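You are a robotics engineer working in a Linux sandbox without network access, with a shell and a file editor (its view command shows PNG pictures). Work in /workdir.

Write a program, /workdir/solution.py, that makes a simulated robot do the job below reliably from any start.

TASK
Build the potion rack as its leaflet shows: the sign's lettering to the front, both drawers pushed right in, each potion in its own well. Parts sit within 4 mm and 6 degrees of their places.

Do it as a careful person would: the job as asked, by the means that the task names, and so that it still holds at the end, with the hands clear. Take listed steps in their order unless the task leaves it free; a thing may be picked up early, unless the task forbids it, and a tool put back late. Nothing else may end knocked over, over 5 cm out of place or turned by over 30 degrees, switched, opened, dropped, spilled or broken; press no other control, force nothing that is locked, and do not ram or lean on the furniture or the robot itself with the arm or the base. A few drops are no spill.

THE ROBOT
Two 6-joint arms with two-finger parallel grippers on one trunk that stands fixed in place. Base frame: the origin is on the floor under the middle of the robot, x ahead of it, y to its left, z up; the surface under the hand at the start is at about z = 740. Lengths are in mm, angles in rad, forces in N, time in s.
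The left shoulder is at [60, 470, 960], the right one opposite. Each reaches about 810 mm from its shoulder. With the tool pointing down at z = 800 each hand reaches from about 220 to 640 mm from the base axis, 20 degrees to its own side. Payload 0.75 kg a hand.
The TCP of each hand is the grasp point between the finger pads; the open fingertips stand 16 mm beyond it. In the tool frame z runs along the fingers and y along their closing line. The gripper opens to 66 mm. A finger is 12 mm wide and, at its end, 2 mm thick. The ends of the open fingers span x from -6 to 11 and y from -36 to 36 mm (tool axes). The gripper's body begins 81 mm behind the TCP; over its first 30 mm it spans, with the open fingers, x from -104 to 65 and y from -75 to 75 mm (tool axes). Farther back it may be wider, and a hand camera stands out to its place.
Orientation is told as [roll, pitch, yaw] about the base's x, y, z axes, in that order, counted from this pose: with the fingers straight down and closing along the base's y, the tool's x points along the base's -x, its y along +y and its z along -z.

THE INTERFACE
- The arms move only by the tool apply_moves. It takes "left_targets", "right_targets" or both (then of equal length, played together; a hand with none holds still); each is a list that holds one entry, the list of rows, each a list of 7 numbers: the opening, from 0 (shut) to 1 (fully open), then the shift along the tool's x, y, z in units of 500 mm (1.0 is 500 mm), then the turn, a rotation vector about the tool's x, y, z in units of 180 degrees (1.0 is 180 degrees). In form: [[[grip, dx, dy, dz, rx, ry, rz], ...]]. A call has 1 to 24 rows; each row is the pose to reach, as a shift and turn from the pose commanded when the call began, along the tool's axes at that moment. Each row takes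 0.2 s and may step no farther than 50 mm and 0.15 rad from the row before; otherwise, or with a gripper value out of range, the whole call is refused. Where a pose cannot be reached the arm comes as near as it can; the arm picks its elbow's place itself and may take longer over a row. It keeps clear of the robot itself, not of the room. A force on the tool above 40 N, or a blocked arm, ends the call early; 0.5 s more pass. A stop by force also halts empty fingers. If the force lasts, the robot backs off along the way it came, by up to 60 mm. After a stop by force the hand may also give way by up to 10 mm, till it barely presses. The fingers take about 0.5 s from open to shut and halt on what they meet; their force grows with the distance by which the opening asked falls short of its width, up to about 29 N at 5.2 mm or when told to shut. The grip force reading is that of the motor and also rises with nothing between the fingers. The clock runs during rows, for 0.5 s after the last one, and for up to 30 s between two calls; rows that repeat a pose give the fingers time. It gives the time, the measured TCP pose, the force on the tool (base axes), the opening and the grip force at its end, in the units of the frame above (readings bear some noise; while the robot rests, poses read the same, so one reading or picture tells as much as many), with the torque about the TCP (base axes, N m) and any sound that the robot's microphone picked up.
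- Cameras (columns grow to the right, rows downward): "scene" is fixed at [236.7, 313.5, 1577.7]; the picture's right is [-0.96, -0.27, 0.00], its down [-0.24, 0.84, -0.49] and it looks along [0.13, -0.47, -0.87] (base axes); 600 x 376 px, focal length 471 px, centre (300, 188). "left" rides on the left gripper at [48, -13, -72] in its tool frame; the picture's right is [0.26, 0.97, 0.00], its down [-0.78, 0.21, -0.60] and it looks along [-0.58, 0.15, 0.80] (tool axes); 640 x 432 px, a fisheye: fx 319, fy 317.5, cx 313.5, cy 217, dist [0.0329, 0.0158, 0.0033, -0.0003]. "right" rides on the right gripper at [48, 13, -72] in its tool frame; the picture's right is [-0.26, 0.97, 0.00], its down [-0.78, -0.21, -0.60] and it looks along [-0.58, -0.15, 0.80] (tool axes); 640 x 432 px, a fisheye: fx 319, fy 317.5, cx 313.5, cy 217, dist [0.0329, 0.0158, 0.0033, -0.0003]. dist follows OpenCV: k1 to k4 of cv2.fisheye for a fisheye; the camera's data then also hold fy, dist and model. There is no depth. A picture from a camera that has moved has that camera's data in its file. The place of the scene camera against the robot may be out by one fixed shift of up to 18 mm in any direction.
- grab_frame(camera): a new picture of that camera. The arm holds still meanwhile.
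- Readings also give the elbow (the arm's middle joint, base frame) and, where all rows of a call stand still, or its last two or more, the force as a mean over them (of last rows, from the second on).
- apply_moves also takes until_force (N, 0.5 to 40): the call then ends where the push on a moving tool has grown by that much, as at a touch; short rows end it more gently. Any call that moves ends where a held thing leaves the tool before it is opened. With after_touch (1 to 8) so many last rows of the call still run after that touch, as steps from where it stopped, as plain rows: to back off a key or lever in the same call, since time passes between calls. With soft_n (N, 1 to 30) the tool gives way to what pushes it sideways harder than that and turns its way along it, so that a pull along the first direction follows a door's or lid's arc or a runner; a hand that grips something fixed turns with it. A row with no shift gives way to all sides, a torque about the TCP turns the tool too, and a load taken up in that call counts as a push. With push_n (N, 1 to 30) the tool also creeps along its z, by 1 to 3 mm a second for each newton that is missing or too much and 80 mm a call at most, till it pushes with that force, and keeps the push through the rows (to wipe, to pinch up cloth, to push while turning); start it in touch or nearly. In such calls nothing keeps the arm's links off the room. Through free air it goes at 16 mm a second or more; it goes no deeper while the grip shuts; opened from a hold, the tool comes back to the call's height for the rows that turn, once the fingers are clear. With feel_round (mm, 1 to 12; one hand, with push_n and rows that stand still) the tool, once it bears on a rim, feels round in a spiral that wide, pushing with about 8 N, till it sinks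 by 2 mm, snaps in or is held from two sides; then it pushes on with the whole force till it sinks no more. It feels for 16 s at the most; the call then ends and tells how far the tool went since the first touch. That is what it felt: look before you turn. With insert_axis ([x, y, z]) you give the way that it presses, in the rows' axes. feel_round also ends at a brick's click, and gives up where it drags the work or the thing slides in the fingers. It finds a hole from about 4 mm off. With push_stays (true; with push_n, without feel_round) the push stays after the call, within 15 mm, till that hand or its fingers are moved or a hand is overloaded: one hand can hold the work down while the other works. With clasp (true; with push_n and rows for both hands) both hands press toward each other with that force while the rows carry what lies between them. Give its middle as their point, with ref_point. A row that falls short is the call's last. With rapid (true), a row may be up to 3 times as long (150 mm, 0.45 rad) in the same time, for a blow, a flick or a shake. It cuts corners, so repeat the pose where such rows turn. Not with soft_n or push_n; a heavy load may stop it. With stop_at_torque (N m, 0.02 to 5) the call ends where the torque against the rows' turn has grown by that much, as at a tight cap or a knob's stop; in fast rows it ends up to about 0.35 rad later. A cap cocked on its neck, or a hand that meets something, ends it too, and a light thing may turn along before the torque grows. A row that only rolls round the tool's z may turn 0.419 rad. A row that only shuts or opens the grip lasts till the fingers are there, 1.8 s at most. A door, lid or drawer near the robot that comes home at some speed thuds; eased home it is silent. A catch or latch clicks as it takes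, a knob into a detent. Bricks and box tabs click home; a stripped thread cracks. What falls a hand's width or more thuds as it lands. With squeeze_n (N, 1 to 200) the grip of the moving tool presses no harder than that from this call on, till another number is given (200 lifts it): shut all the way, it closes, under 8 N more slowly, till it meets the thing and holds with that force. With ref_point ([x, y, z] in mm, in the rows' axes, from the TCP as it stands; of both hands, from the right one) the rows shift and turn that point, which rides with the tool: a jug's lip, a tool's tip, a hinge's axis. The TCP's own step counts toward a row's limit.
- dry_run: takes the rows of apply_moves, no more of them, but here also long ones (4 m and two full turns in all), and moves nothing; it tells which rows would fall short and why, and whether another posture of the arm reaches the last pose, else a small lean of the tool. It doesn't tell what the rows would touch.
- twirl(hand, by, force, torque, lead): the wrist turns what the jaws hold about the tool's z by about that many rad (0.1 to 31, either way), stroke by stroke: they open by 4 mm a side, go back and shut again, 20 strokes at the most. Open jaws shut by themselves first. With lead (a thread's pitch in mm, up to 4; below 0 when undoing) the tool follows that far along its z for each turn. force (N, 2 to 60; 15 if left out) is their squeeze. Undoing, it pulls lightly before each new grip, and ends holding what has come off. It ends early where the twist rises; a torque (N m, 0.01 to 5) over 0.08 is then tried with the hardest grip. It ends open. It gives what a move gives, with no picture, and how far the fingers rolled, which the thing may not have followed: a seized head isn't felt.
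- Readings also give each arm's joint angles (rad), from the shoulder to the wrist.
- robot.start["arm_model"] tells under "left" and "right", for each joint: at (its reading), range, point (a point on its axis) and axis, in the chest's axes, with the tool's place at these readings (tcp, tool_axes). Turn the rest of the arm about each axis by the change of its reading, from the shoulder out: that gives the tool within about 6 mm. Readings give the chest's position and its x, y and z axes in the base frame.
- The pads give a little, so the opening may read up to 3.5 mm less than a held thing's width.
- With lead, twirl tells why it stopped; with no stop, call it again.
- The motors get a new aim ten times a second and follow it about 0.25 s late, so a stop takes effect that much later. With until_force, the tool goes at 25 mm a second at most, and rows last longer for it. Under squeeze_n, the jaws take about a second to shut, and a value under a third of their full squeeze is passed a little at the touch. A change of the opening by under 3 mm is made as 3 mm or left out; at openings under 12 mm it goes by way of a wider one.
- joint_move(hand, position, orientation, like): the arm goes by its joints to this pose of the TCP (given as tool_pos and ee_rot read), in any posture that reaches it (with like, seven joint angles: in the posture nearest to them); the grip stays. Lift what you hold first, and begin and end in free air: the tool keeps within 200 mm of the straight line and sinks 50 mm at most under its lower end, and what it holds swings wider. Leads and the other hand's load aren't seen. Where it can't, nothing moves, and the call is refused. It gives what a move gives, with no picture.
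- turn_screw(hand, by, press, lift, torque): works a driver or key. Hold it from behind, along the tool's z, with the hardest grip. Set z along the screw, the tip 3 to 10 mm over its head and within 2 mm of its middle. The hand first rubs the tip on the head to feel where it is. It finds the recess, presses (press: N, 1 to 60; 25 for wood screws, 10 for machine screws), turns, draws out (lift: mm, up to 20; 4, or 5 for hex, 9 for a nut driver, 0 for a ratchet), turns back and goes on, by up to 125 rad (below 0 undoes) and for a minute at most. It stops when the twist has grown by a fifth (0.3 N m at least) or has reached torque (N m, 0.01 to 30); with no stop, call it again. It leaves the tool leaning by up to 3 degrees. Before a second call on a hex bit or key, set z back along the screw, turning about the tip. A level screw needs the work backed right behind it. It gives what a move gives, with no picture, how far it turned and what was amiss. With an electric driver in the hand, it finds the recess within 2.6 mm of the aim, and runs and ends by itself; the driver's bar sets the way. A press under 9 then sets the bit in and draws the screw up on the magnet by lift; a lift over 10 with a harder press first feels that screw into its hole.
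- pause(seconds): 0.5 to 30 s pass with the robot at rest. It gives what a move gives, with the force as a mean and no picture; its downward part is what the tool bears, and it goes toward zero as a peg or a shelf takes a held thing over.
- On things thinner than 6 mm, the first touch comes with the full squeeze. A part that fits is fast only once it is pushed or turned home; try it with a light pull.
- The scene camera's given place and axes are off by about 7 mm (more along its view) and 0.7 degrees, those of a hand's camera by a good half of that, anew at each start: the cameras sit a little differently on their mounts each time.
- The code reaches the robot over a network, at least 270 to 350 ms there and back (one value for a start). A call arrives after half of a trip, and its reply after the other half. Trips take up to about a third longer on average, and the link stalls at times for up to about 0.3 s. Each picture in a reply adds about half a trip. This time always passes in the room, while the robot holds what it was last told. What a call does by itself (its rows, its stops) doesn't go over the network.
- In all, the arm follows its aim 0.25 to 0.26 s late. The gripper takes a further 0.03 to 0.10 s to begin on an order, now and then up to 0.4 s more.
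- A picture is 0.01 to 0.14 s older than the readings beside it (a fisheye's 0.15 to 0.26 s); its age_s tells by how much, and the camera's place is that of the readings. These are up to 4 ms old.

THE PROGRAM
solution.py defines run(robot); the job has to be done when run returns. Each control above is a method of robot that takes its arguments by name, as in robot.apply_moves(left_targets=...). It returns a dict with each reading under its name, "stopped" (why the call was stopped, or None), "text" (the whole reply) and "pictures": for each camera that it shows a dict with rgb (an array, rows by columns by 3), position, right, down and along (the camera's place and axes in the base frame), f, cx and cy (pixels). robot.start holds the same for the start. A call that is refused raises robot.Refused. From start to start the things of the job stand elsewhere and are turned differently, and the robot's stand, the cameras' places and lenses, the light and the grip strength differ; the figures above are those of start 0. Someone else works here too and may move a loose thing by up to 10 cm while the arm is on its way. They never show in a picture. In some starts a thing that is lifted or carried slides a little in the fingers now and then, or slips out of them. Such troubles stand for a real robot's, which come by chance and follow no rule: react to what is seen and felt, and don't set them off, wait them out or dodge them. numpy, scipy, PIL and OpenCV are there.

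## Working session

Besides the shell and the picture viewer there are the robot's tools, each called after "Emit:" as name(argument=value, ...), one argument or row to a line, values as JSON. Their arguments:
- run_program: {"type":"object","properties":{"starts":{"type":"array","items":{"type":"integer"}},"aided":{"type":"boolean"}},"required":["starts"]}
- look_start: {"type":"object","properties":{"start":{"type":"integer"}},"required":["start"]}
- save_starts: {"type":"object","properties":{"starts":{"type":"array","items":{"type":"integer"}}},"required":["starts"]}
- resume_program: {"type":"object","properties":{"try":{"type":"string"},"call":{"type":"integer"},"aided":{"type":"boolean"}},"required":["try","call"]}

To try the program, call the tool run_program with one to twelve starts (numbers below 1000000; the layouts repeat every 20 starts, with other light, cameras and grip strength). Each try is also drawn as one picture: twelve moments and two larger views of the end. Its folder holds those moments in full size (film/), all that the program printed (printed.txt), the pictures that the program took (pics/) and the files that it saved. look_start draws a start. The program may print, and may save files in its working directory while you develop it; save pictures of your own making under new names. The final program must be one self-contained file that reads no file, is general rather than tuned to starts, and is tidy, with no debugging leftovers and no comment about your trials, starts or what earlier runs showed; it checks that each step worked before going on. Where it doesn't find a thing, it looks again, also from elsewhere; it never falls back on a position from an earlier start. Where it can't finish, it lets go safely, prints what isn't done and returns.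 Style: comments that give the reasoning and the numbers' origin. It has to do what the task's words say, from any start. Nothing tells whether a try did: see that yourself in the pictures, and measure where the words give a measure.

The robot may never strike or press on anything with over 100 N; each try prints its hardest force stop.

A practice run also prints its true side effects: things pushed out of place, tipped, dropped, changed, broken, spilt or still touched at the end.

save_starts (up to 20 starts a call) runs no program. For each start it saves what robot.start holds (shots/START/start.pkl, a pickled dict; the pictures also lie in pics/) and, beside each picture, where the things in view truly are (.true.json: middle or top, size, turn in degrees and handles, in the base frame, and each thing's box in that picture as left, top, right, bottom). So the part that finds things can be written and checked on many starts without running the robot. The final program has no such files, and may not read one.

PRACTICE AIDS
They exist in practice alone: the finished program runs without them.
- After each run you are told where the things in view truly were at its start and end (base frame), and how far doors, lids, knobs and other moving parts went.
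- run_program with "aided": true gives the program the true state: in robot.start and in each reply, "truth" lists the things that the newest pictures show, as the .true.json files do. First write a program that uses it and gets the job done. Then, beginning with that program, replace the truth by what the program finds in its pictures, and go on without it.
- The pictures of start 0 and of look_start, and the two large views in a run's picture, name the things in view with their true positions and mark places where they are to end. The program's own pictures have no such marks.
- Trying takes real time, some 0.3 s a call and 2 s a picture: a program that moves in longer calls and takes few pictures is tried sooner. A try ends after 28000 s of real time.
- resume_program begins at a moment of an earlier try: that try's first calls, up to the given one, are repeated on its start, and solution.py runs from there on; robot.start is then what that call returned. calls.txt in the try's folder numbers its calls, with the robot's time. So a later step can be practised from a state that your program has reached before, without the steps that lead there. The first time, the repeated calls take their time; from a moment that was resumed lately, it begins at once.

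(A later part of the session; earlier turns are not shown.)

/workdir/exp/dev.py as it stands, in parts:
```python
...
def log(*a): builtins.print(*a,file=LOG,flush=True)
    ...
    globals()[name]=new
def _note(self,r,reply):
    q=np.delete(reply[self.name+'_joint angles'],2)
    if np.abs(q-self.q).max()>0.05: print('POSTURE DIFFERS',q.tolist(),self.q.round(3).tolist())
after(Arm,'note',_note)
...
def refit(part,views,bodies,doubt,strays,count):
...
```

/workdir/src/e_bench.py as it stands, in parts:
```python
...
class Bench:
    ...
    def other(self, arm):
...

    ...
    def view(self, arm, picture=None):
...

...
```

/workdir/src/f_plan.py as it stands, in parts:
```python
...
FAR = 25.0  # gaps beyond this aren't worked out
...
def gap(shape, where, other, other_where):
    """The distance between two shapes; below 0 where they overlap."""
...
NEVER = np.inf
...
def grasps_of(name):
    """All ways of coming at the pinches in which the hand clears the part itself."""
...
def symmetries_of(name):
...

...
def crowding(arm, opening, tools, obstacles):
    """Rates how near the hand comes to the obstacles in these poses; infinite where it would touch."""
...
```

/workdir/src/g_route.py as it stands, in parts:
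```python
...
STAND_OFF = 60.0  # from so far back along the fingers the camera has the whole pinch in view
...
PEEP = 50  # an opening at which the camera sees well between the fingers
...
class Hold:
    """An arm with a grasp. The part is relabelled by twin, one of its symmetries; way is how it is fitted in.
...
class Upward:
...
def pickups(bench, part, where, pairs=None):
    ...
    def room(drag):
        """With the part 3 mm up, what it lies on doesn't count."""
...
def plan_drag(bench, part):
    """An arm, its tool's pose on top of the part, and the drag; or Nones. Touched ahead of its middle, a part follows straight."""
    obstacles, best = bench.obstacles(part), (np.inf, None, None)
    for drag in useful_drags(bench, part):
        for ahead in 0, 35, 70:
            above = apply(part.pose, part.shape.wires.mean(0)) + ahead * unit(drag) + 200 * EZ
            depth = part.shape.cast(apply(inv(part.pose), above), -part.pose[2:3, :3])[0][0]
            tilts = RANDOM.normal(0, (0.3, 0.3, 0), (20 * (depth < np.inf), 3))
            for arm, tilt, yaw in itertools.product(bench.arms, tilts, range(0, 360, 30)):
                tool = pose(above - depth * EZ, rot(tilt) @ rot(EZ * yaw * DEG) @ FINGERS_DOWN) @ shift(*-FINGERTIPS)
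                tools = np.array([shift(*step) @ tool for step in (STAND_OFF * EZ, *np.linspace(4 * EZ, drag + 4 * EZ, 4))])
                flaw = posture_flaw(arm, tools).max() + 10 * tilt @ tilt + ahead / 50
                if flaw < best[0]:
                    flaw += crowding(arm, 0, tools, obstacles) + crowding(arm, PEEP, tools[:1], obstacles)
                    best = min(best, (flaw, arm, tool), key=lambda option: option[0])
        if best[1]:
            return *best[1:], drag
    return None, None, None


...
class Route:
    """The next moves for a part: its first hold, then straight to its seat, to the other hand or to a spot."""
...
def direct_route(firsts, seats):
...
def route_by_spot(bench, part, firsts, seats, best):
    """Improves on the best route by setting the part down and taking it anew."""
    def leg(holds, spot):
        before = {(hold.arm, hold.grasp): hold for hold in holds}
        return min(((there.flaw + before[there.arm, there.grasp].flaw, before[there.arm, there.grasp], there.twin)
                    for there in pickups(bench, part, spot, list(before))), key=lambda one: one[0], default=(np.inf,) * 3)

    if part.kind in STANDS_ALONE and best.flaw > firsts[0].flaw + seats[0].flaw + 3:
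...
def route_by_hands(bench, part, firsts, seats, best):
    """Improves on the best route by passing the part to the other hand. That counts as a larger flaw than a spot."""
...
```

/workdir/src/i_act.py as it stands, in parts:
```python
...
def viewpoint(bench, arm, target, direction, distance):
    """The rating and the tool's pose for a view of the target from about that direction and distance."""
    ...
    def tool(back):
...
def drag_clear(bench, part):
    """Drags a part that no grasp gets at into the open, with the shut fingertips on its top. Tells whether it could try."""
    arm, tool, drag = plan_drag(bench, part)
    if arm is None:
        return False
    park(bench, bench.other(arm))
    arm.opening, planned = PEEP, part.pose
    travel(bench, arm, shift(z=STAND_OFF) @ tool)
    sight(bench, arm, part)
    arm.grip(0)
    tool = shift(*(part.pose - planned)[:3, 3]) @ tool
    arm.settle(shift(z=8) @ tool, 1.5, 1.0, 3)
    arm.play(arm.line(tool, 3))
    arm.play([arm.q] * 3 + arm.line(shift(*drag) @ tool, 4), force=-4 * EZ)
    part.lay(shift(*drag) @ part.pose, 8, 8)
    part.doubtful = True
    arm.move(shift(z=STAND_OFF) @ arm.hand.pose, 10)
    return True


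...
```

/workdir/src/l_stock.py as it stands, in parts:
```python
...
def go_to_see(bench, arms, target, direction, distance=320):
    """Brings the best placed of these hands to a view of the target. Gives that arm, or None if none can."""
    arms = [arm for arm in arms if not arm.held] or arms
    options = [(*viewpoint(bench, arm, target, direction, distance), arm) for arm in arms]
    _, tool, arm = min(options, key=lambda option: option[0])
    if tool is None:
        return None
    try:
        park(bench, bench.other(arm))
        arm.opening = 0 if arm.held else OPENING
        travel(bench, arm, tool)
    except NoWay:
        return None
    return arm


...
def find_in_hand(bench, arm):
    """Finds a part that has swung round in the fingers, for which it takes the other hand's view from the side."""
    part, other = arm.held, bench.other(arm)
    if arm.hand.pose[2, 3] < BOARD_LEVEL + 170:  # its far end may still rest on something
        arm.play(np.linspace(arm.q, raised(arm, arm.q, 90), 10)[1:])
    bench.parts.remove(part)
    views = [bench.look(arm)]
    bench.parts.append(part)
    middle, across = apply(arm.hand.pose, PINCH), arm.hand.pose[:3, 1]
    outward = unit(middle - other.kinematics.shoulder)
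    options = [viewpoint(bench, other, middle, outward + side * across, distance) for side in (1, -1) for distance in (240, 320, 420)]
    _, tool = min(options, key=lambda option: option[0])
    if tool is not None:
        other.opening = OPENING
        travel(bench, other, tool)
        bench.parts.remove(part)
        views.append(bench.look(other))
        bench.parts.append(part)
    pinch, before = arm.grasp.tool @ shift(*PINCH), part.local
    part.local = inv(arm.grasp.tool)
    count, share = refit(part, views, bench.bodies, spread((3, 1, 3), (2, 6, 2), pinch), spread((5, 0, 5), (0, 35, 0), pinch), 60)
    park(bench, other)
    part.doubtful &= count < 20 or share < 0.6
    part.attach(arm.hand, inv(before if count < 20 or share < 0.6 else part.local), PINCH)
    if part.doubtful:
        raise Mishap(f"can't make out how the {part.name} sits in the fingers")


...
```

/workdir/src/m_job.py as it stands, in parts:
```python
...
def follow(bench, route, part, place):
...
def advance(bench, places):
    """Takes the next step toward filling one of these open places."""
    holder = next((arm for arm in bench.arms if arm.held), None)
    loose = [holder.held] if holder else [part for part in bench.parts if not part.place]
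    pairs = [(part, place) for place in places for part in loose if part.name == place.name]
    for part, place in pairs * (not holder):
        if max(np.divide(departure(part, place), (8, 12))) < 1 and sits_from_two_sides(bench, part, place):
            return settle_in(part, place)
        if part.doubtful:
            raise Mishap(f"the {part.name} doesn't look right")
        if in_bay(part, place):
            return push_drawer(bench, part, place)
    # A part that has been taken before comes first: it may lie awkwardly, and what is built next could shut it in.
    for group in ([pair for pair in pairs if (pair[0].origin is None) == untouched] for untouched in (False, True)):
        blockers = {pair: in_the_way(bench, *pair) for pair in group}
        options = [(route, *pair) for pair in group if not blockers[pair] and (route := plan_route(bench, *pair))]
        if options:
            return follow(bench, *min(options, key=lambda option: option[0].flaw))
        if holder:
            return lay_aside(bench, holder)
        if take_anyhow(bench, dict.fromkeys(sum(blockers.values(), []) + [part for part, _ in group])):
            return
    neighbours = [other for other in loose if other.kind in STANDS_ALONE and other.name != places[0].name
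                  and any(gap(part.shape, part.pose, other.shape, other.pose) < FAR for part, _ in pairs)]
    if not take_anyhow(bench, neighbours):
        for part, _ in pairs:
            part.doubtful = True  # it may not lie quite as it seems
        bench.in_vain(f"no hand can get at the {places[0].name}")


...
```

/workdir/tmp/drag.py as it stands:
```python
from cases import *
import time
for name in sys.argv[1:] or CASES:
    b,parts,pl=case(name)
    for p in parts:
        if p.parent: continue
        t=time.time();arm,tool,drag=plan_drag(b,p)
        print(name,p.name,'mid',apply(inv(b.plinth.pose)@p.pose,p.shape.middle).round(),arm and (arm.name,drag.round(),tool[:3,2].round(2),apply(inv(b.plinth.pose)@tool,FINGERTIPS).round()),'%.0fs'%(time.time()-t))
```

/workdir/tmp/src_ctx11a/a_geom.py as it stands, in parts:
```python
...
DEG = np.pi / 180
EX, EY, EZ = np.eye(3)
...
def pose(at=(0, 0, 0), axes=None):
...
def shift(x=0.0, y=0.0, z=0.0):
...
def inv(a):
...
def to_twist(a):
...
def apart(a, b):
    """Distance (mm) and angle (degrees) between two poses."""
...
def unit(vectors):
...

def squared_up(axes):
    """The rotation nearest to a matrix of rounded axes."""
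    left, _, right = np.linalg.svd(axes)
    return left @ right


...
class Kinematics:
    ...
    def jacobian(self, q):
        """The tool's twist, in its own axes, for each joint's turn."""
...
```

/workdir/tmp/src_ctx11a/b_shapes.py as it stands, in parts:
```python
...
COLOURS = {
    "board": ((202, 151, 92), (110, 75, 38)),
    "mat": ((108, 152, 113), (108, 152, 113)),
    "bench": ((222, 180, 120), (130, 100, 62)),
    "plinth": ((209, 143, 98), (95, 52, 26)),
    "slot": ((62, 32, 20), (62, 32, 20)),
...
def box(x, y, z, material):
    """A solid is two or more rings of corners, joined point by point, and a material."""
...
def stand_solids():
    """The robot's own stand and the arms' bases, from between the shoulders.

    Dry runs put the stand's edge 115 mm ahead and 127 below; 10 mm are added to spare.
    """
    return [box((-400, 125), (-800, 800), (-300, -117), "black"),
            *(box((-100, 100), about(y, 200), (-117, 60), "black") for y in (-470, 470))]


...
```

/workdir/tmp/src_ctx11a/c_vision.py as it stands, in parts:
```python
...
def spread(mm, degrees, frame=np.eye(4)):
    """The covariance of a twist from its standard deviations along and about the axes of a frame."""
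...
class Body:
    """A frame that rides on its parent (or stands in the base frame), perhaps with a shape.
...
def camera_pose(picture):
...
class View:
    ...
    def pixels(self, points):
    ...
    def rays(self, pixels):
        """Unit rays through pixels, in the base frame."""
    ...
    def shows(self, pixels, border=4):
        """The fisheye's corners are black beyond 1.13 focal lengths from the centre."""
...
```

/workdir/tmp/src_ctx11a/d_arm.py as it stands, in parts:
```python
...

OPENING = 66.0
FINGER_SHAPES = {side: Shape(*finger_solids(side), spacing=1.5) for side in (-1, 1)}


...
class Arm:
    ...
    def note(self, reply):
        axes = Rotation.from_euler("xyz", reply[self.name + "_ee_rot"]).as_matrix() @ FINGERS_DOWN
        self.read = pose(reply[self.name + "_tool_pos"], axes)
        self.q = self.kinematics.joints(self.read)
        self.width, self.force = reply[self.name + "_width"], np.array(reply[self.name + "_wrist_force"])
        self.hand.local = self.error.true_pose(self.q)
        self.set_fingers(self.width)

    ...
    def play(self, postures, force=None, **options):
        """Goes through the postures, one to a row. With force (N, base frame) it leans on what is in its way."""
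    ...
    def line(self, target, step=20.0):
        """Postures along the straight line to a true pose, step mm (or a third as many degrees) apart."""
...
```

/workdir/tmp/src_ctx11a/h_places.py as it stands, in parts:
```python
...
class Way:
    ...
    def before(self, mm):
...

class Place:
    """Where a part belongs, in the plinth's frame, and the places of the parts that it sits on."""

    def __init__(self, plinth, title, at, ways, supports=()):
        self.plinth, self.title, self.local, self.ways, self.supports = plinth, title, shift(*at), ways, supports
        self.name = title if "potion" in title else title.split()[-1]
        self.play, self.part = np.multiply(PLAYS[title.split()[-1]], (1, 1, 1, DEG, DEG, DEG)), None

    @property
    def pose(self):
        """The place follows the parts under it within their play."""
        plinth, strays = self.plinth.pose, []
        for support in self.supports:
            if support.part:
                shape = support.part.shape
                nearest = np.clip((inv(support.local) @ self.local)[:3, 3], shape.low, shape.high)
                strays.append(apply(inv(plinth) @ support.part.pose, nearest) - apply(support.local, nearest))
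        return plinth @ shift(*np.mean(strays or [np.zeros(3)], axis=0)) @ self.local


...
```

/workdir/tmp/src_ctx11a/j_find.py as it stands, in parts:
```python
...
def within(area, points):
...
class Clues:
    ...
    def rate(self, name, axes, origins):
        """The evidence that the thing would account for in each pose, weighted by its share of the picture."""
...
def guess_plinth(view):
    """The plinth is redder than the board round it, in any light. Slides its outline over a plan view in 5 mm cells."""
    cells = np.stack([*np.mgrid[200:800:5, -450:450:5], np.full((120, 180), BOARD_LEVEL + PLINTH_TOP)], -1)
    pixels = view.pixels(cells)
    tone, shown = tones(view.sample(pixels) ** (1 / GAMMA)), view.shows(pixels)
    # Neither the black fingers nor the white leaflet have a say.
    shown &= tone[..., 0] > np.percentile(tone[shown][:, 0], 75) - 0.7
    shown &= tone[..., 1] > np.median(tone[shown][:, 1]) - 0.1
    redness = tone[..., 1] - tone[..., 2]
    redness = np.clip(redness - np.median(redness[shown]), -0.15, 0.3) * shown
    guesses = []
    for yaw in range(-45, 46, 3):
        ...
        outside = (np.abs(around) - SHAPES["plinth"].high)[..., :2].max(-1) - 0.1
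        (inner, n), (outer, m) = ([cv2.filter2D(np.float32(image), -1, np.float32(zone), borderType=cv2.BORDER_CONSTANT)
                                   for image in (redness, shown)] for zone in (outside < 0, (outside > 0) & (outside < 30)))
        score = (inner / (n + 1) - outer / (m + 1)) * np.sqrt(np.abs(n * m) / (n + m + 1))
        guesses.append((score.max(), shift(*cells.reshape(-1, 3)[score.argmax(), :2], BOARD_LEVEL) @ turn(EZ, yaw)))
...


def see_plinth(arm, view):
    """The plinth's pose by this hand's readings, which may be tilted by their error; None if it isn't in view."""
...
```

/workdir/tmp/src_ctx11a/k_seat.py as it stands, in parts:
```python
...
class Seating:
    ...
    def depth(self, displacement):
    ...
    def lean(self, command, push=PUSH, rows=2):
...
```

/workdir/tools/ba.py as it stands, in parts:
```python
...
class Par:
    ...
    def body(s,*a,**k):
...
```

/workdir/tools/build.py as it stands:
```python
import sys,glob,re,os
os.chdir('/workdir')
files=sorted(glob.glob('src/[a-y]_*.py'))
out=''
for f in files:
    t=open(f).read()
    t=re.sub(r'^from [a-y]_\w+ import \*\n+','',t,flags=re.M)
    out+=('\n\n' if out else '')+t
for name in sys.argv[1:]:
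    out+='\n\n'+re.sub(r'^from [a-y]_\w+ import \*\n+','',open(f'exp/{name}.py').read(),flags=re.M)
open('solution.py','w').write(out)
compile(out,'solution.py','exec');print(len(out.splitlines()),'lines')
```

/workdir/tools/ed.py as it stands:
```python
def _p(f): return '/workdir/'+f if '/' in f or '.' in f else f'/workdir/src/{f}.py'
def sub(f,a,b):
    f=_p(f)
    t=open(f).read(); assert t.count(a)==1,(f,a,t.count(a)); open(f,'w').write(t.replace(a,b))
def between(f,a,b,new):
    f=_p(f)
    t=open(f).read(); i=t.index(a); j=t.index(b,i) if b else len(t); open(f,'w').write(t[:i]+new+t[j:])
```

```bash
cd /workdir && ./py - <<'E'
from ed import *
sub('i_act','''    arm.play([arm.q] * 3 + arm.line(shift(*drag) @ tool, 4), force=-4 * EZ)''','''    # A dragging hand lags by about 8 mm. The friction of this push stays under the 10 N that shift the board.
    arm.play([arm.q] * 3 + arm.line(shift(*drag + 8 * unit(drag)) @ tool, 4), force=-6 * EZ)''')
E
awk 'length>120{n++} length>125{m++} END{print n,m}' src/*.py; awk 'length>120{print FILENAME":"FNR": "$0}' src/*.py | cut -c5-
```

```text
56 32
b_shapes.py:222:     return [box((-260, 420), (-700, 700), (-60, -9), "wood"), (*leaflet, "wood"), box((40, 240), (-640, -345), (-9, 70), "wood")]
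c_vision.py:36:     return pose(picture["position"], squared_up(np.column_stack([picture[axis] for axis in ("right", "down", "along")])))
c_vision.py:49: TONE_SLACK = np.where(GLASS, 2.2, [1.5 if name in ("slot", "hole", "well", "purple", "label") else 1.0 for name in COLOURS])
c_vision.py:79:         self.foreground = [Body(body.name, inv(self.camera.pose) @ body.pose, body.shape, self.camera) for body in foreground]
c_vision.py:192:         gradient = ((view.pixels(points + 0.01 * np.eye(3)[:, None]) - view.pixels(points)) * self.across).sum(2).T * 100
c_vision.py:246:         return np.log1p(np.minimum(cv2.filter2D(self.scores, -1, kernel[None], borderType=cv2.BORDER_CONSTANT), 1) / 0.3)
d_arm.py:109:         self.camera = Body(name + " camera", inv(self.read) @ camera_pose(robot.start["pictures"][name]), None, self.hand)
d_arm.py:139:             rows = [[self.opening / OPENING, *(to_twist(inv(self.aim) @ aim) / (500, 500, 500, np.pi, np.pi, np.pi)).tolist()]
d_arm.py:156:                 self.note(self.robot.joint_move(hand=self.name, position=aim[:3, 3].tolist(), orientation=angles.tolist(),
d_arm.py:169:                 jacobian, push = self.kinematics.jacobian(q), np.append(force @ self.kinematics.tool(q)[:3, :3], np.zeros(3))
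e_bench.py:10:           "ground": Shape([], ground_solids()), "stand": Shape([], stand_solids()), "unexplored": Shape([], unexplored_solids()),
e_bench.py:157:         """Tries poses up to a centimetre off, in the fingers only along the pads. Gives the fit anew if one is clearly better."""
e_bench.py:158:         slack = spread((3, 0, 3), 0, inv(part.local)) if part.parent is arm.hand else spread(3, 3, shift(*part.shape.middle))
f_plan.py:57:     + [((0, 66, 9), EX, 42, 0.8, NEVER), ((0, 76, 7), EZ, 14, 1, NEVER), ((-12, 0, 7), EZ, 14, 1, 3), ((0, 50, 5), EX, 42, 1.5, NEVER)],
f_plan.py:82:     return (all(distance(FINGER_SHAPES[side], tool @ shift(x, side * (grasp.width / 2 - 3), -3)) < 0 for side in (-1, 1) for x in (-3, 3))
f_plan.py:198:         # The less room there is, the shorter the rows: the arm then strays less, and no corner slips between two checks.
g_route.py:107:         return min(gap(part.shape, shift(*drag + 3 * EZ) @ part.pose, body.shape, body.pose) for body in bench.obstacles(part))
g_route.py:112:         options = [(holds[0].flaw, drag) for drag in drags if all(room(drag * k / mm) > needed for k in range(6, mm + 1, 6))
g_route.py:118:     """An arm, its tool's pose on top of the part, and the drag; or Nones. Touched ahead of its middle, a part follows straight."""
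g_route.py:127:                 tools = np.array([shift(*step) @ tool for step in (STAND_OFF * EZ, *np.linspace(4 * EZ, drag + 4 * EZ, 4))])
g_route.py:165:         if flaws[k] < np.inf and all(gap(*mover, body.shape, body.pose) >= FAR for mover in moving for body in bench.obstacles(part)):
g_route.py:194:     routes = [Route(first.flaw + seat.flaw, first, seat=seat) for first in firsts if (seat := seat_of.get((first.arm, first.grasp)))]
g_route.py:203:                     for there in pickups(bench, part, spot, list(before))), key=lambda one: one[0], default=(np.inf,) * 3)
g_route.py:217:     pairs = sorted((first.flaw + seat.flaw + 4, k, n) for k, first in enumerate(firsts[:150]) for n, seat in enumerate(seats)
g_route.py:225:                 best = Route(flaw + found[0], firsts[k], taker=Hold(0.0, seats[n].arm, seats[n].grasp, twin), meeting=found[1])
g_route.py:230:     return route_by_hands(bench, part, firsts, seats, route_by_spot(bench, part, firsts, seats, direct_route(firsts, seats)))
g_route.py:236:     takers = [(first, Hold(first.flaw + grasp.flaw + 1.5 * part.failures[bench.other(first.arm), grasp], bench.other(first.arm), grasp, twin))
h_places.py:60:     return [Way((-3, 0, 0), (3.5, -2.5 * side, 19.5, 0, -10, 0), [(side * EY, 2.5 + 164 / 17, 4), (-EX, 2.5, 11)]) for side in (-1, 1)]
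h_places.py:65:     return [Way((42.5, 28.5 * side, 0), (-68, -2.2 * side, 2.5, 0, 0, -6 * side), [(side * EY, 2.5, 5)], (-42, 0, 1, 0, 0, 0), EX)
h_places.py:75: PLAYS = {"side": (0.4, 0.4, 0.1, 3.5, 0.3, 0.7), "divider": (0.4, 0.4, 0.1, 3.5, 0.3, 1), "tread": (0.8, 5, 0.5, 0.4, 1, 0.7),
i_act.py:28:     directions = unit(unit(np.asarray(direction, float)) + random.normal(0, 0.25, (60, 3)) * np.linspace(0, 1.5, 60)[:, None])
i_act.py:92:     """Whether the part has left its planned grasp by more than the plan's clearances allow. If so, notes the real one."""
i_act.py:156:     """Drags a part that no grasp gets at into the open, with the shut fingertips on its top. Tells whether it could try."""
j_find.py:19:         found.append(np.column_stack([eye + rays * np.minimum(depth, 1e6)[:, None], normal, shape.materials[solid]])[depth < np.inf])
j_find.py:47:         self.densities = np.array([[density(self.tone, mean, deviation * slack) for mean, deviation in zip(means, TONE_SPREAD)]
j_find.py:67:         promise = np.log(np.maximum(odds, 1)) ** 3 * (self.view.shows(self.pixels) & within(area, ground[:, :2])) + 1e-12
j_find.py:94:         # The heights of all that a part could have come to rest on, on a 5 mm grid, and those of the broad surfaces alone.
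j_find.py:122:                                    RANDOM.uniform(-np.pi, np.pi, count), RANDOM.normal(0, (DEG, DEG, 0.6), (count, 3)) * lean])
j_find.py:132:         return np.where(within(area, guesses[:, 1:3]), sum(clues.rate(name, axes, origins) for clues in self.clues), -np.inf)
j_find.py:137:         guesses = np.vstack([self._first_guesses(name, area, rests, lean, perched, clues) for clues in self.clues for _ in rests])
j_find.py:139:             values = np.concatenate([self._rate(name, area, rests, guesses[k:k + 500], perched) for k in range(0, len(guesses), 500)])
j_find.py:154:         """Whether it cuts into a known thing or coincides with one. Slots, holes and wells are only drawn on their parts."""
j_find.py:162:         """Puts the part at the best of these poses, once fitted, if the pictures bear it out. Each comes with its lean."""
j_find.py:205:                                    for image in (redness, shown)] for zone in (outside < 0, (outside > 0) & (outside < 30)))
k_seat.py:30:         self.arm.play([self.arm.error.joints_for(self.tool(step)) for step in commands], force=push and push * self.way.inward)
k_seat.py:86:             if not push or self.depth(self.displacement) < 2 or apart(self.arm.grasp.tool, inv(self.part.local))[1] > 10:
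k_seat.py:98:         # The arm's give makes the first touch read 2 mm deep. More than that means that the part is held higher than seen.
k_seat.py:119:     ways = [hold.way] + [way for way in place.ways if way is not hold.way and np.linalg.norm((way.entry - hold.way.entry)[3:]) < 7]
k_seat.py:143:             options.append((flaw + crowding(arm, 0, tools, obstacles) + crowding(arm, PEEP, tools[2:], obstacles), arm, tools))
l_stock.py:35:         picture, elsewhere = bench.robot.start["pictures"][arm.name], [(0, 0), (-60, -120), (-60, 120), (60, -200), (60, 200)]
l_stock.py:37:         seen = None if arm.aim_is_exact else see_plinth(arm, bench.view(arm, picture))  # once it has moved, that picture is stale
l_stock.py:53:     """Tries the part's last pose, the rails and its places in the rack, and then the bench within reach (mm) of where it was."""
l_stock.py:125:     options = [viewpoint(bench, other, middle, outward + side * across, distance) for side in (1, -1) for distance in (240, 320, 420)]
l_stock.py:135:     count, share = refit(part, views, bench.bodies, spread((3, 1, 3), (2, 6, 2), pinch), spread((5, 0, 5), (0, 35, 0), pinch), 60)
m_job.py:72:     """Picks up the first of these parts that a hand can get at, to be laid aside or passed on. Tells whether there was one."""
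m_job.py:152:         # A part takes up to five turns of this loop when all goes well. If it takes many more, the fault may lie in the rack.
```

```bash
cd /workdir && cp -r src tmp/src_ctx11b && ./py - <<'E'
from ed import *
def wrap(f,a,at,indent):
    """break the line containing a before the text `at`"""
    p=f'/workdir/src/{f}.py';L=open(p).read().split('\n')
    k=[i for i,l in enumerate(L) if a in l and len(l)>120];assert len(k)==1,(f,a,k)
    l=L[k[0]];j=l.index(at) if l.count(at)==1 else l.rindex(at)
    if isinstance(indent,str): indent=l.index(indent)+len(indent)
    L[k[0]:k[0]+1]=[l[:j].rstrip(),' '*indent+l[j:]];open(p,'w').write('\n'.join(L))
wrap('b_shapes','(*leaflet, "wood")','box((40, 240)','return [')
wrap('c_vision','squared_up(np.column','squared_up(','return pose(')
wrap('c_vision','TONE_SLACK = ','for name in COLOURS','2.2, [')
wrap('c_vision','self.foreground = [Body','for body in','= [')
sub('c_vision','''        gradient = ((view.pixels(points + 0.01 * np.eye(3)[:, None]) - view.pixels(points)) * self.across).sum(2).T * 100
''','''        nudged = view.pixels(points + 0.01 * np.eye(3)[:, None])
        gradient = ((nudged - view.pixels(points)) * self.across).sum(2).T * 100
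''')
sub('c_vision','''        return np.log1p(np.minimum(cv2.filter2D(self.scores, -1, kernel[None], borderType=cv2.BORDER_CONSTANT), 1) / 0.3)
''','''        blurred = cv2.filter2D(self.scores, -1, kernel[None], borderType=cv2.BORDER_CONSTANT)
        return np.log1p(np.minimum(blurred, 1) / 0.3)
''')
sub('d_arm','''        self.camera = Body(name + " camera", inv(self.read) @ camera_pose(robot.start["pictures"][name]), None, self.hand)
''','''        mount = inv(self.read) @ camera_pose(robot.start["pictures"][name])
        self.camera = Body(name + " camera", mount, None, self.hand)
''')
sub('d_arm','''            rows = [[self.opening / OPENING, *(to_twist(inv(self.aim) @ aim) / (500, 500, 500, np.pi, np.pi, np.pi)).tolist()]
''','''            rows = [[self.opening / OPENING, *(to_twist(inv(self.aim) @ aim) / ROW_UNITS).tolist()]
''')
sub('d_arm','''OPENING = 66.0
''','''OPENING = 66.0
ROW_UNITS = 500, 500, 500, np.pi, np.pi, np.pi
''')
sub('d_arm','''position=aim[:3, 3].tolist(), orientation=angles.tolist(),
                                                like=''','''position=aim[:3, 3].tolist(),
                                                orientation=angles.tolist(), like=''')
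sub('d_arm','''                jacobian, push = self.kinematics.jacobian(q), np.append(force @ self.kinematics.tool(q)[:3, :3], np.zeros(3))
''','''                jacobian = self.kinematics.jacobian(q)
                push = np.append(force @ self.kinematics.tool(q)[:3, :3], np.zeros(3))
''')
wrap('e_bench','"ground": Shape','"unexplored": ',10)
sub('e_bench','''        """Tries poses up to a centimetre off, in the fingers only along the pads. Gives the fit anew if one is clearly better."""
        slack = spread((3, 0, 3), 0, inv(part.local)) if part.parent is arm.hand else spread(3, 3, shift(*part.shape.middle))
''','''        """Tries poses up to a centimetre off, and gives the fit anew if one is clearly better."""
        if part.parent is arm.hand:
            slack = spread((3, 0, 3), 0, inv(part.local))  # only along the pads
        else:
            slack = spread(3, 3, shift(*part.shape.middle))
''')
sub('f_plan','''    + [((0, 66, 9), EX, 42, 0.8, NEVER), ((0, 76, 7), EZ, 14, 1, NEVER), ((-12, 0, 7), EZ, 14, 1, 3), ((0, 50, 5), EX, 42, 1.5, NEVER)],
''','''    + [((0, 66, 9), EX, 42, 0.8, NEVER), ((0, 76, 7), EZ, 14, 1, NEVER), ((-12, 0, 7), EZ, 14, 1, 3),
       ((0, 50, 5), EX, 42, 1.5, NEVER)],
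''')
wrap('f_plan','FINGER_SHAPES[side], tool','for side in','return (all(')
sub('f_plan','''        # The less room there is, the shorter the rows: the arm then strays less, and no corner slips between two checks.''','''        # The less room, the shorter the rows: the arm then strays less, and no corner slips between two checks.''')
wrap('g_route','shift(*drag + 3 * EZ)','for body in','return min(')
sub('g_route','''        options = [(holds[0].flaw, drag) for drag in drags if all(room(drag * k / mm) > needed for k in range(6, mm + 1, 6))
                   and (holds := pickups(bench, part, shift(*drag) @ part.pose))]
''','''        drags = [drag for drag in drags if all(room(drag * k / mm) > needed for k in range(6, mm + 1, 6))]
        options = [(holds[0].flaw, drag) for drag in drags if (holds := pickups(bench, part, shift(*drag) @ part.pose))]
''')
sub('g_route','''    """An arm, its tool's pose on top of the part, and the drag; or Nones. Touched ahead of its middle, a part follows straight."""
''','''    """An arm, its tool's pose on top of the part, and the drag; or three times None.

    The part is touched at its middle or ahead of it, so that it follows straight.
    """
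''')
sub('g_route','''                tools = np.array([shift(*step) @ tool for step in (STAND_OFF * EZ, *np.linspace(4 * EZ, drag + 4 * EZ, 4))])
''','''                tools = np.array([shift(*step) @ tool for step in steps])
''')
sub('g_route','''        for ahead in 0, 35, 70:
''','''        steps = STAND_OFF * EZ, *np.linspace(4 * EZ, drag + 4 * EZ, 4)
        for ahead in 0, 35, 70:
''')
wrap('g_route','gap(*mover, body.shape, body.pose) >= FAR','for mover in','and all(')
wrap('g_route','routes = [Route(first.flaw','if (seat :=','routes = [')
sub('g_route','''        return min(((there.flaw + before[there.arm, there.grasp].flaw, before[there.arm, there.grasp], there.twin)
                    for there in pickups(bench, part, spot, list(before))), key=lambda one: one[0], default=(np.inf,) * 3)
''','''        options = [(there.flaw + before[there.arm, there.grasp].flaw, before[there.arm, there.grasp], there.twin)
                   for there in pickups(bench, part, spot, list(before))]
        return cheapest(options, (np.inf, None, None))
''')
sub('g_route','''for k, first in enumerate(firsts[:150]) for n, seat in enumerate(seats)
                   if first.arm''','''for k, first in enumerate(firsts[:150])
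                   for n, seat in enumerate(seats) if first.arm''')
sub('g_route','''                best = Route(flaw + found[0], firsts[k], taker=Hold(0.0, seats[n].arm, seats[n].grasp, twin), meeting=found[1])
''','''                taker = Hold(0.0, seats[n].arm, seats[n].grasp, twin)
                best = Route(flaw + found[0], firsts[k], taker=taker, meeting=found[1])
''')
sub('g_route','''    return route_by_hands(bench, part, firsts, seats, route_by_spot(bench, part, firsts, seats, direct_route(firsts, seats)))
''','''    best = route_by_spot(bench, part, firsts, seats, direct_route(firsts, seats))
    return route_by_hands(bench, part, firsts, seats, best)
''')
sub('g_route','''    takers = [(first, Hold(first.flaw + grasp.flaw + 1.5 * part.failures[bench.other(first.arm), grasp], bench.other(first.arm), grasp, twin))
              for first in firsts[:12] for grasp in grasps_of(part.name) for twin in symmetries_of(part.name)[:2]]
''','''    takers = [(first, Hold(first.flaw + grasp.flaw + 1.5 * part.failures[arm, grasp], arm, grasp, twin))
              for first in firsts[:12] for arm in bench.arms if arm is not first.arm
              for grasp in grasps_of(part.name) for twin in symmetries_of(part.name)[:2]]
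''')
wrap('h_places','164 / 17','for side in','return [')
sub('h_places','''[(side * EY, 2.5, 5)], (-42, 0, 1, 0, 0, 0), EX)
            for side in (-1, 1)]''','''[(side * EY, 2.5, 5)],
                (-42, 0, 1, 0, 0, 0), EX) for side in (-1, 1)]''')
between('h_places','PLAYS = {','\n\n\nclass Place','''PLAYS = {"side": (0.4, 0.4, 0.1, 3.5, 0.3, 0.7), "divider": (0.4, 0.4, 0.1, 3.5, 0.3, 1),
         "tread": (0.8, 5, 0.5, 0.4, 1, 0.7), "sign": (1.2, 8, 0.5, 0.4, 4, 0.8),
         "drawer": (0.8, 1, 0.2, 0.3, 0.3, 1.5), "potion": (1.5, 3, 0.5, 2, 2, 0.1)}''')
sub('i_act','''    directions = unit(unit(np.asarray(direction, float)) + random.normal(0, 0.25, (60, 3)) * np.linspace(0, 1.5, 60)[:, None])
''','''    strays = random.normal(0, 0.25, (60, 3)) * np.linspace(0, 1.5, 60)[:, None]
    directions = unit(unit(np.asarray(direction, float)) + strays)
''')
sub('i_act','''"""Whether the part has left its planned grasp by more than the plan's clearances allow. If so, notes the real one."""''','''"""Whether the part has left its grasp by more than the plan's clearances allow. If so, notes the real grasp."""''')
sub('i_act','''"""Drags a part that no grasp gets at into the open, with the shut fingertips on its top. Tells whether it could try."""''','''"""Drags a part that no grasp gets at into the open, by the shut fingertips on its top. False if there's no way."""''')
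sub('j_find','''        found.append(np.column_stack([eye + rays * np.minimum(depth, 1e6)[:, None], normal, shape.materials[solid]])[depth < np.inf])
''','''        hit = depth < np.inf
        found.append(np.column_stack([eye + rays[hit] * depth[hit, None], normal[hit], shape.materials[solid[hit]]]))
''')
wrap('j_find','self.densities = np.array','for mean, deviation in','np.array([[')
sub('j_find','''        promise = np.log(np.maximum(odds, 1)) ** 3 * (self.view.shows(self.pixels) & within(area, ground[:, :2])) + 1e-12
''','''        counted = self.view.shows(self.pixels) & within(area, ground[:, :2])
        promise = np.log(np.maximum(odds, 1)) ** 3 * counted + 1e-12
''')
sub('j_find','''        # The heights of all that a part could have come to rest on, on a 5 mm grid, and those of the broad surfaces alone.''','''        # On a 5 mm grid: the heights of all that a part could rest on, and those of the broad surfaces alone.''')
wrap('j_find','RANDOM.uniform(-np.pi, np.pi, count)','RANDOM.normal(0, (DEG',35)
sub('j_find','''        return np.where(within(area, guesses[:, 1:3]), sum(clues.rate(name, axes, origins) for clues in self.clues), -np.inf)
''','''        evidence = sum(clues.rate(name, axes, origins) for clues in self.clues)
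        return np.where(within(area, guesses[:, 1:3]), evidence, -np.inf)
''')
wrap('j_find','guesses = np.vstack([self._first','for clues in','np.vstack([')
wrap('j_find','values = np.concatenate([self._rate','for k in range','np.concatenate([')
sub('j_find','''"""Whether it cuts into a known thing or coincides with one. Slots, holes and wells are only drawn on their parts."""''','''"""Whether it cuts into a known thing or coincides with one. Slots, holes and wells are only drawn on."""''')
sub('j_find','''"""Puts the part at the best of these poses, once fitted, if the pictures bear it out. Each comes with its lean."""''','''"""Fits these poses, each given with its lean, and puts the part at the best one that the pictures bear out."""''')
sub('j_find','''        (inner, n), (outer, m) = ([cv2.filter2D(np.float32(image), -1, np.float32(zone), borderType=cv2.BORDER_CONSTANT)
                                   for image in (redness, shown)] for zone in (outside < 0, (outside > 0) & (outside < 30)))
''','''        zones = np.float32([outside < 0, (outside > 0) & (outside < 30)])
        (inner, n), (outer, m) = ([cv2.filter2D(np.float32(image), -1, zone, borderType=cv2.BORDER_CONSTANT)
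                                   for image in (redness, shown)] for zone in zones)
''')
wrap('k_seat','force=push and push','force=push and push','self.arm.play(')
sub('k_seat','''            if not push or self.depth(self.displacement) < 2 or apart(self.arm.grasp.tool, inv(self.part.local))[1] > 10:
''','''            twisted = apart(self.arm.grasp.tool, inv(self.part.local))[1] > 10
            if not push or twisted or self.depth(self.displacement) < 2:
''')
sub('k_seat','''        # The arm's give makes the first touch read 2 mm deep. More than that means that the part is held higher than seen.''','''        # The arm's give makes the first touch read 2 mm deep. Any more means that the part is held higher than seen.''')
wrap('k_seat','ways = [hold.way]','if way is not hold.way','[hold.way] + [')
sub('k_seat','''            options.append((flaw + crowding(arm, 0, tools, obstacles) + crowding(arm, PEEP, tools[2:], obstacles), arm, tools))
    flaw, arm, tools = min(options, key=lambda option: option[0], default=(np.inf, None, None))
''','''            flaw += crowding(arm, 0, tools, obstacles) + crowding(arm, PEEP, tools[2:], obstacles)
            options.append((flaw, arm, tools))
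    flaw, arm, tools = cheapest(options, (np.inf, None, None))
''')
sub('l_stock','''        picture, elsewhere = bench.robot.start["pictures"][arm.name], [(0, 0), (-60, -120), (-60, 120), (60, -200), (60, 200)]
''','''        picture = bench.robot.start["pictures"][arm.name]
        elsewhere = [(0, 0), (-60, -120), (-60, 120), (60, -200), (60, 200)]
''')
sub('l_stock','''        seen = None if arm.aim_is_exact else see_plinth(arm, bench.view(arm, picture))  # once it has moved, that picture is stale
''','''        has_moved = arm.aim_is_exact  # then that picture is stale
        seen = None if has_moved else see_plinth(arm, bench.view(arm, picture))
''')
sub('l_stock','''"""Tries the part's last pose, the rails and its places in the rack, and then the bench within reach (mm) of where it was."""''','''"""Tries the part's last pose, the rails, its places in the rack, and all within reach (mm) of where it was."""''')
wrap('l_stock','options = [viewpoint(bench, other','for side in','options = [')
sub('l_stock','''    count, share = refit(part, views, bench.bodies, spread((3, 1, 3), (2, 6, 2), pinch), spread((5, 0, 5), (0, 35, 0), pinch), 60)
''','''    doubt, strays = spread((3, 1, 3), (2, 6, 2), pinch), spread((5, 0, 5), (0, 35, 0), pinch)
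    count, share = refit(part, views, bench.bodies, doubt, strays, 60)
''')
sub('m_job','''"""Picks up the first of these parts that a hand can get at, to be laid aside or passed on. Tells whether there was one."""''','''"""Picks up one of these parts, to be laid aside or passed on, or else drags one clear. False if neither works."""''')
sub('m_job','''# A part takes up to five turns of this loop when all goes well. If it takes many more, the fault may lie in the rack.''','''# A part takes up to five turns of this loop. If it takes many more, the fault may lie in the rack.''')
sub('a_geom','''def squared_up(axes):''','''def cheapest(options, default=None):
    """Of options that begin with their flaw, the one with the least."""
    return min(options, key=lambda option: option[0], default=default)


def squared_up(axes):''')
sub('g_route','best = min(best, (flaw, arm, tool), key=lambda option: option[0])','best = cheapest([best, (flaw, arm, tool)])')
sub('l_stock','_, tool, arm = min(options, key=lambda option: option[0])','_, tool, arm = cheapest(options)')
sub('l_stock','_, tool = min(options, key=lambda option: option[0])','_, tool = cheapest(options)')
sub('m_job','follow(bench, *min(options, key=lambda option: option[0].flaw))','follow(bench, *min(options, key=lambda option: option[0].flaw))')
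sub('d_arm','''        self.width, self.force = reply[self.name + "_width"], np.array(reply[self.name + "_wrist_force"])
''','''        self.width = reply[self.name + "_width"]
''')
sub('exp/dev.py','''def _note(self,r,reply):
''','''def _note(self,r,reply):
    self.force=np.array(reply[self.name+'_wrist_force'])
''')
sub('b_shapes','''    Dry runs put the stand's edge 115 mm ahead and 127 below; 10 mm are added to spare.''','''    The robot keeps its hands off an edge that is 115 mm ahead and 127 below; 10 mm are added to spare.''')
E
awk 'length>120{print FILENAME":"FNR": "$0}' src/*.py; grep -n "key=lambda" src/*.py | cut -c5-170
```

```text
a_geom.py:84:    return min(options, key=lambda option: option[0], default=default)
c_vision.py:388:    _, support, part.local = max(tries, key=lambda one: one[0])
e_bench.py:104:        arm.camera.local, arm.camera.doubt = max(tries, key=lambda one: one[0])[1], None
e_bench.py:139:            fit = max(fit, self.fit(arm, view), key=lambda one: one.support(*self.landmarks)[1])
f_plan.py:176:    return max(options, key=lambda option: option[0])[1]
g_route.py:52:    return sorted(holds, key=lambda hold: hold.flaw)
g_route.py:68:    return sorted(holds, key=lambda hold: hold.flaw)
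g_route.py:115:        yield from (drag for _, drag in sorted(options, key=lambda option: option[0]))
g_route.py:147:    return sorted(holds, key=lambda hold: hold.flaw)
g_route.py:181:    spots.sort(key=lambda spot: np.hypot(spot[0, 3] - 330, spot[1, 3]))
g_route.py:202:    return min(routes, key=lambda route: route.flaw, default=Route(np.inf, None))
j_find.py:182:            _, where, doubt = max(found, key=lambda one: one[0])
j_find.py:216:    return max(guesses, key=lambda guess: guess[0])[1]
m_job.py:51:    views, arm = [bench.last_view], min(bench.arms, key=lambda arm: apart(arm.hand.pose, place.pose)[0])
m_job.py:59:    part.relabel(min(symmetries_of(part.name), key=lambda twin: apart(part.pose @ twin, place.pose)[1]))
m_job.py:112:            return follow(bench, *min(options, key=lambda option: option[0].flaw))
```

```bash
cd /workdir && ./py - <<'E'
from ed import *
sub('a_geom','''def squared_up(axes):''','''def best_rated(options):
    """Of options that begin with their merit, the one with the most."""
    return max(options, key=lambda option: option[0])


def squared_up(axes):''')
sub('c_vision','max(tries, key=lambda one: one[0])','best_rated(tries)')
sub('e_bench','max(tries, key=lambda one: one[0])','best_rated(tries)')
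sub('f_plan','max(options, key=lambda option: option[0])','best_rated(options)')
sub('j_find','max(found, key=lambda one: one[0])','best_rated(found)')
sub('j_find','max(guesses, key=lambda guess: guess[0])','best_rated(guesses)')
E
./py tools/build.py && ./py tools/names.py | grep -v "unused local"; python3 -m pyflakes solution.py 2>&1 | head; (timeout 500 ./py tmp/sim.py 6 | cut -c1-160 | tail -25); ./py tmp/reseek.py 035_start8:210; ./py tmp/drag.py tread18
```

```text
2734 lines
unused globals ['potion_solids', 'run']
unused attrs []
long lines []
python3.13: No module named pyflakes
--- start 6 [528.  20.] 12
left side       7s PICK L 0.7 p[-22 0 38] z[0 -9 -5] c[0 5 -9] s502 86/84 79/79 31/80 SEAT L 1.0 p[-22 0 38] z[9 0 -5] c[-5 0 -9] s474 52/119 51/176 33/157 100/
right side      7s PICK L 0.2 p[22 0 76] z[0 -7 -7] c[0 7 -7] s559 60/135 66/118 32/152 HANDOVER R 0.0 p[-22 0 38] z[0 6 -8] c[0 8 6] s451 40/123 87/276 93/240 
divider         1s PICK L 0.9 p[-24 0 34] z[5 0 -9] c[-9 0 -5] s503 48/148 52/79 30/87 SEAT L 2.9 p[-24 0 34] z[5 0 -9] c[-9 0 -5] s558 32/248 30/180 22/88 50/1
lower tread     5s PICK L 1.8 p[-15 28 13] z[0 3 -10] c[-1 10 3] s496 34/117 36/63 19/26 SEAT L 3.2 p[-15 28 13] z[ 0 -3 -10] c[ 0 -10 3] s561 24/104 25/102 24/
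upper tread     2s PICK L 2.0 p[-15 28 13] z[0 -3 -9] c[0 -9 3] s420 36/32 36/28 21/20 SEAT L 11.1 p[-15 28 13] z[0 -3 -9] c[0 -9 3] s590 15/85 17/78 17/74 24/1
sign            2s PICK R 2.4 p[ 0 -48 25] z[ 0 3 -10] c[0 10 3] s584 32/25 34/17 42/12 HANDOVER L 0.0 p[0 24 26] z[0 -6 -8] c[0 8 -6] s528 40/277 121/343 124/3
right drawer    3s PICK R 0.6 p[-19 0 21] z[ 3 0 -10] c[10 2 3] s492 116/169 126/118 135/139 SEAT R 1.3 p[-19 0 21] z[ 3 0 -10] c[10 0 3] s589 136/61 139/83 121
left drawer     1s PICK R 1.2 p[-28 15 27] z[1 5 -9] c[2 8 5] s434 118/51 125/41 58/40 SEAT R 2.9 p[-28 15 27] z[0 5 -9] c[0 9 5] s601 64/49 60/72 41/80 73/137 
green potion    9s PICK R 1.0 p[0 0 21] z[8 2 -5] c[-5 -1 -9] s314 80/378 75/277 79/404 SEAT R 2.3 p[0 0 21] z[9 0 -5] c[-5 0 -9] s553 75/224 60/245 46/252 56/3
blue potion     3s PICK R 0.4 p[0 0 21] z[-2 8 -5] c[1 -5 -9] s417 85/162 79/132 79/179 SEAT R 4.2 p[0 0 21] z[8 2 -5] c[-5 -1 -9] s564 78/299 65/303 49/255 61/
yellow potion   5s PICK R 0.3 p[0 0 21] z[8 -4 -5] c[-4 2 -9] s483 76/260 74/153 74/169 SEAT R 2.2 p[0 0 21] z[9 0 -5] c[-5 0 -9] s530 67/292 66/352 49/384 41/5
red potion      3s PICK R 0.3 p[0 0 21] z[-2 8 -5] c[1 -5 -9] s428 80/167 76/117 77/175 SEAT R 3.8 p[0 0 21] z[8 2 -5] c[-5 -1 -9] s541 74/397 70/388 51/379 45/
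035_start8 210 tread 2 found (no ref) [-30.   3.  71.  -5.  -0.  -1.] 9s
note: holds tread
tread18 tread mid [-105.   -2.   11.] ('right', array([-26.,  15.,   0.]), array([ 0. , -0.1, -1. ]), array([-105.,   -2.,   18.])) 3s
```

```bash
cd /workdir && cp -r src tmp/src_ctx11c && ./py tools/build.py dev
```

```text
2893 lines
```

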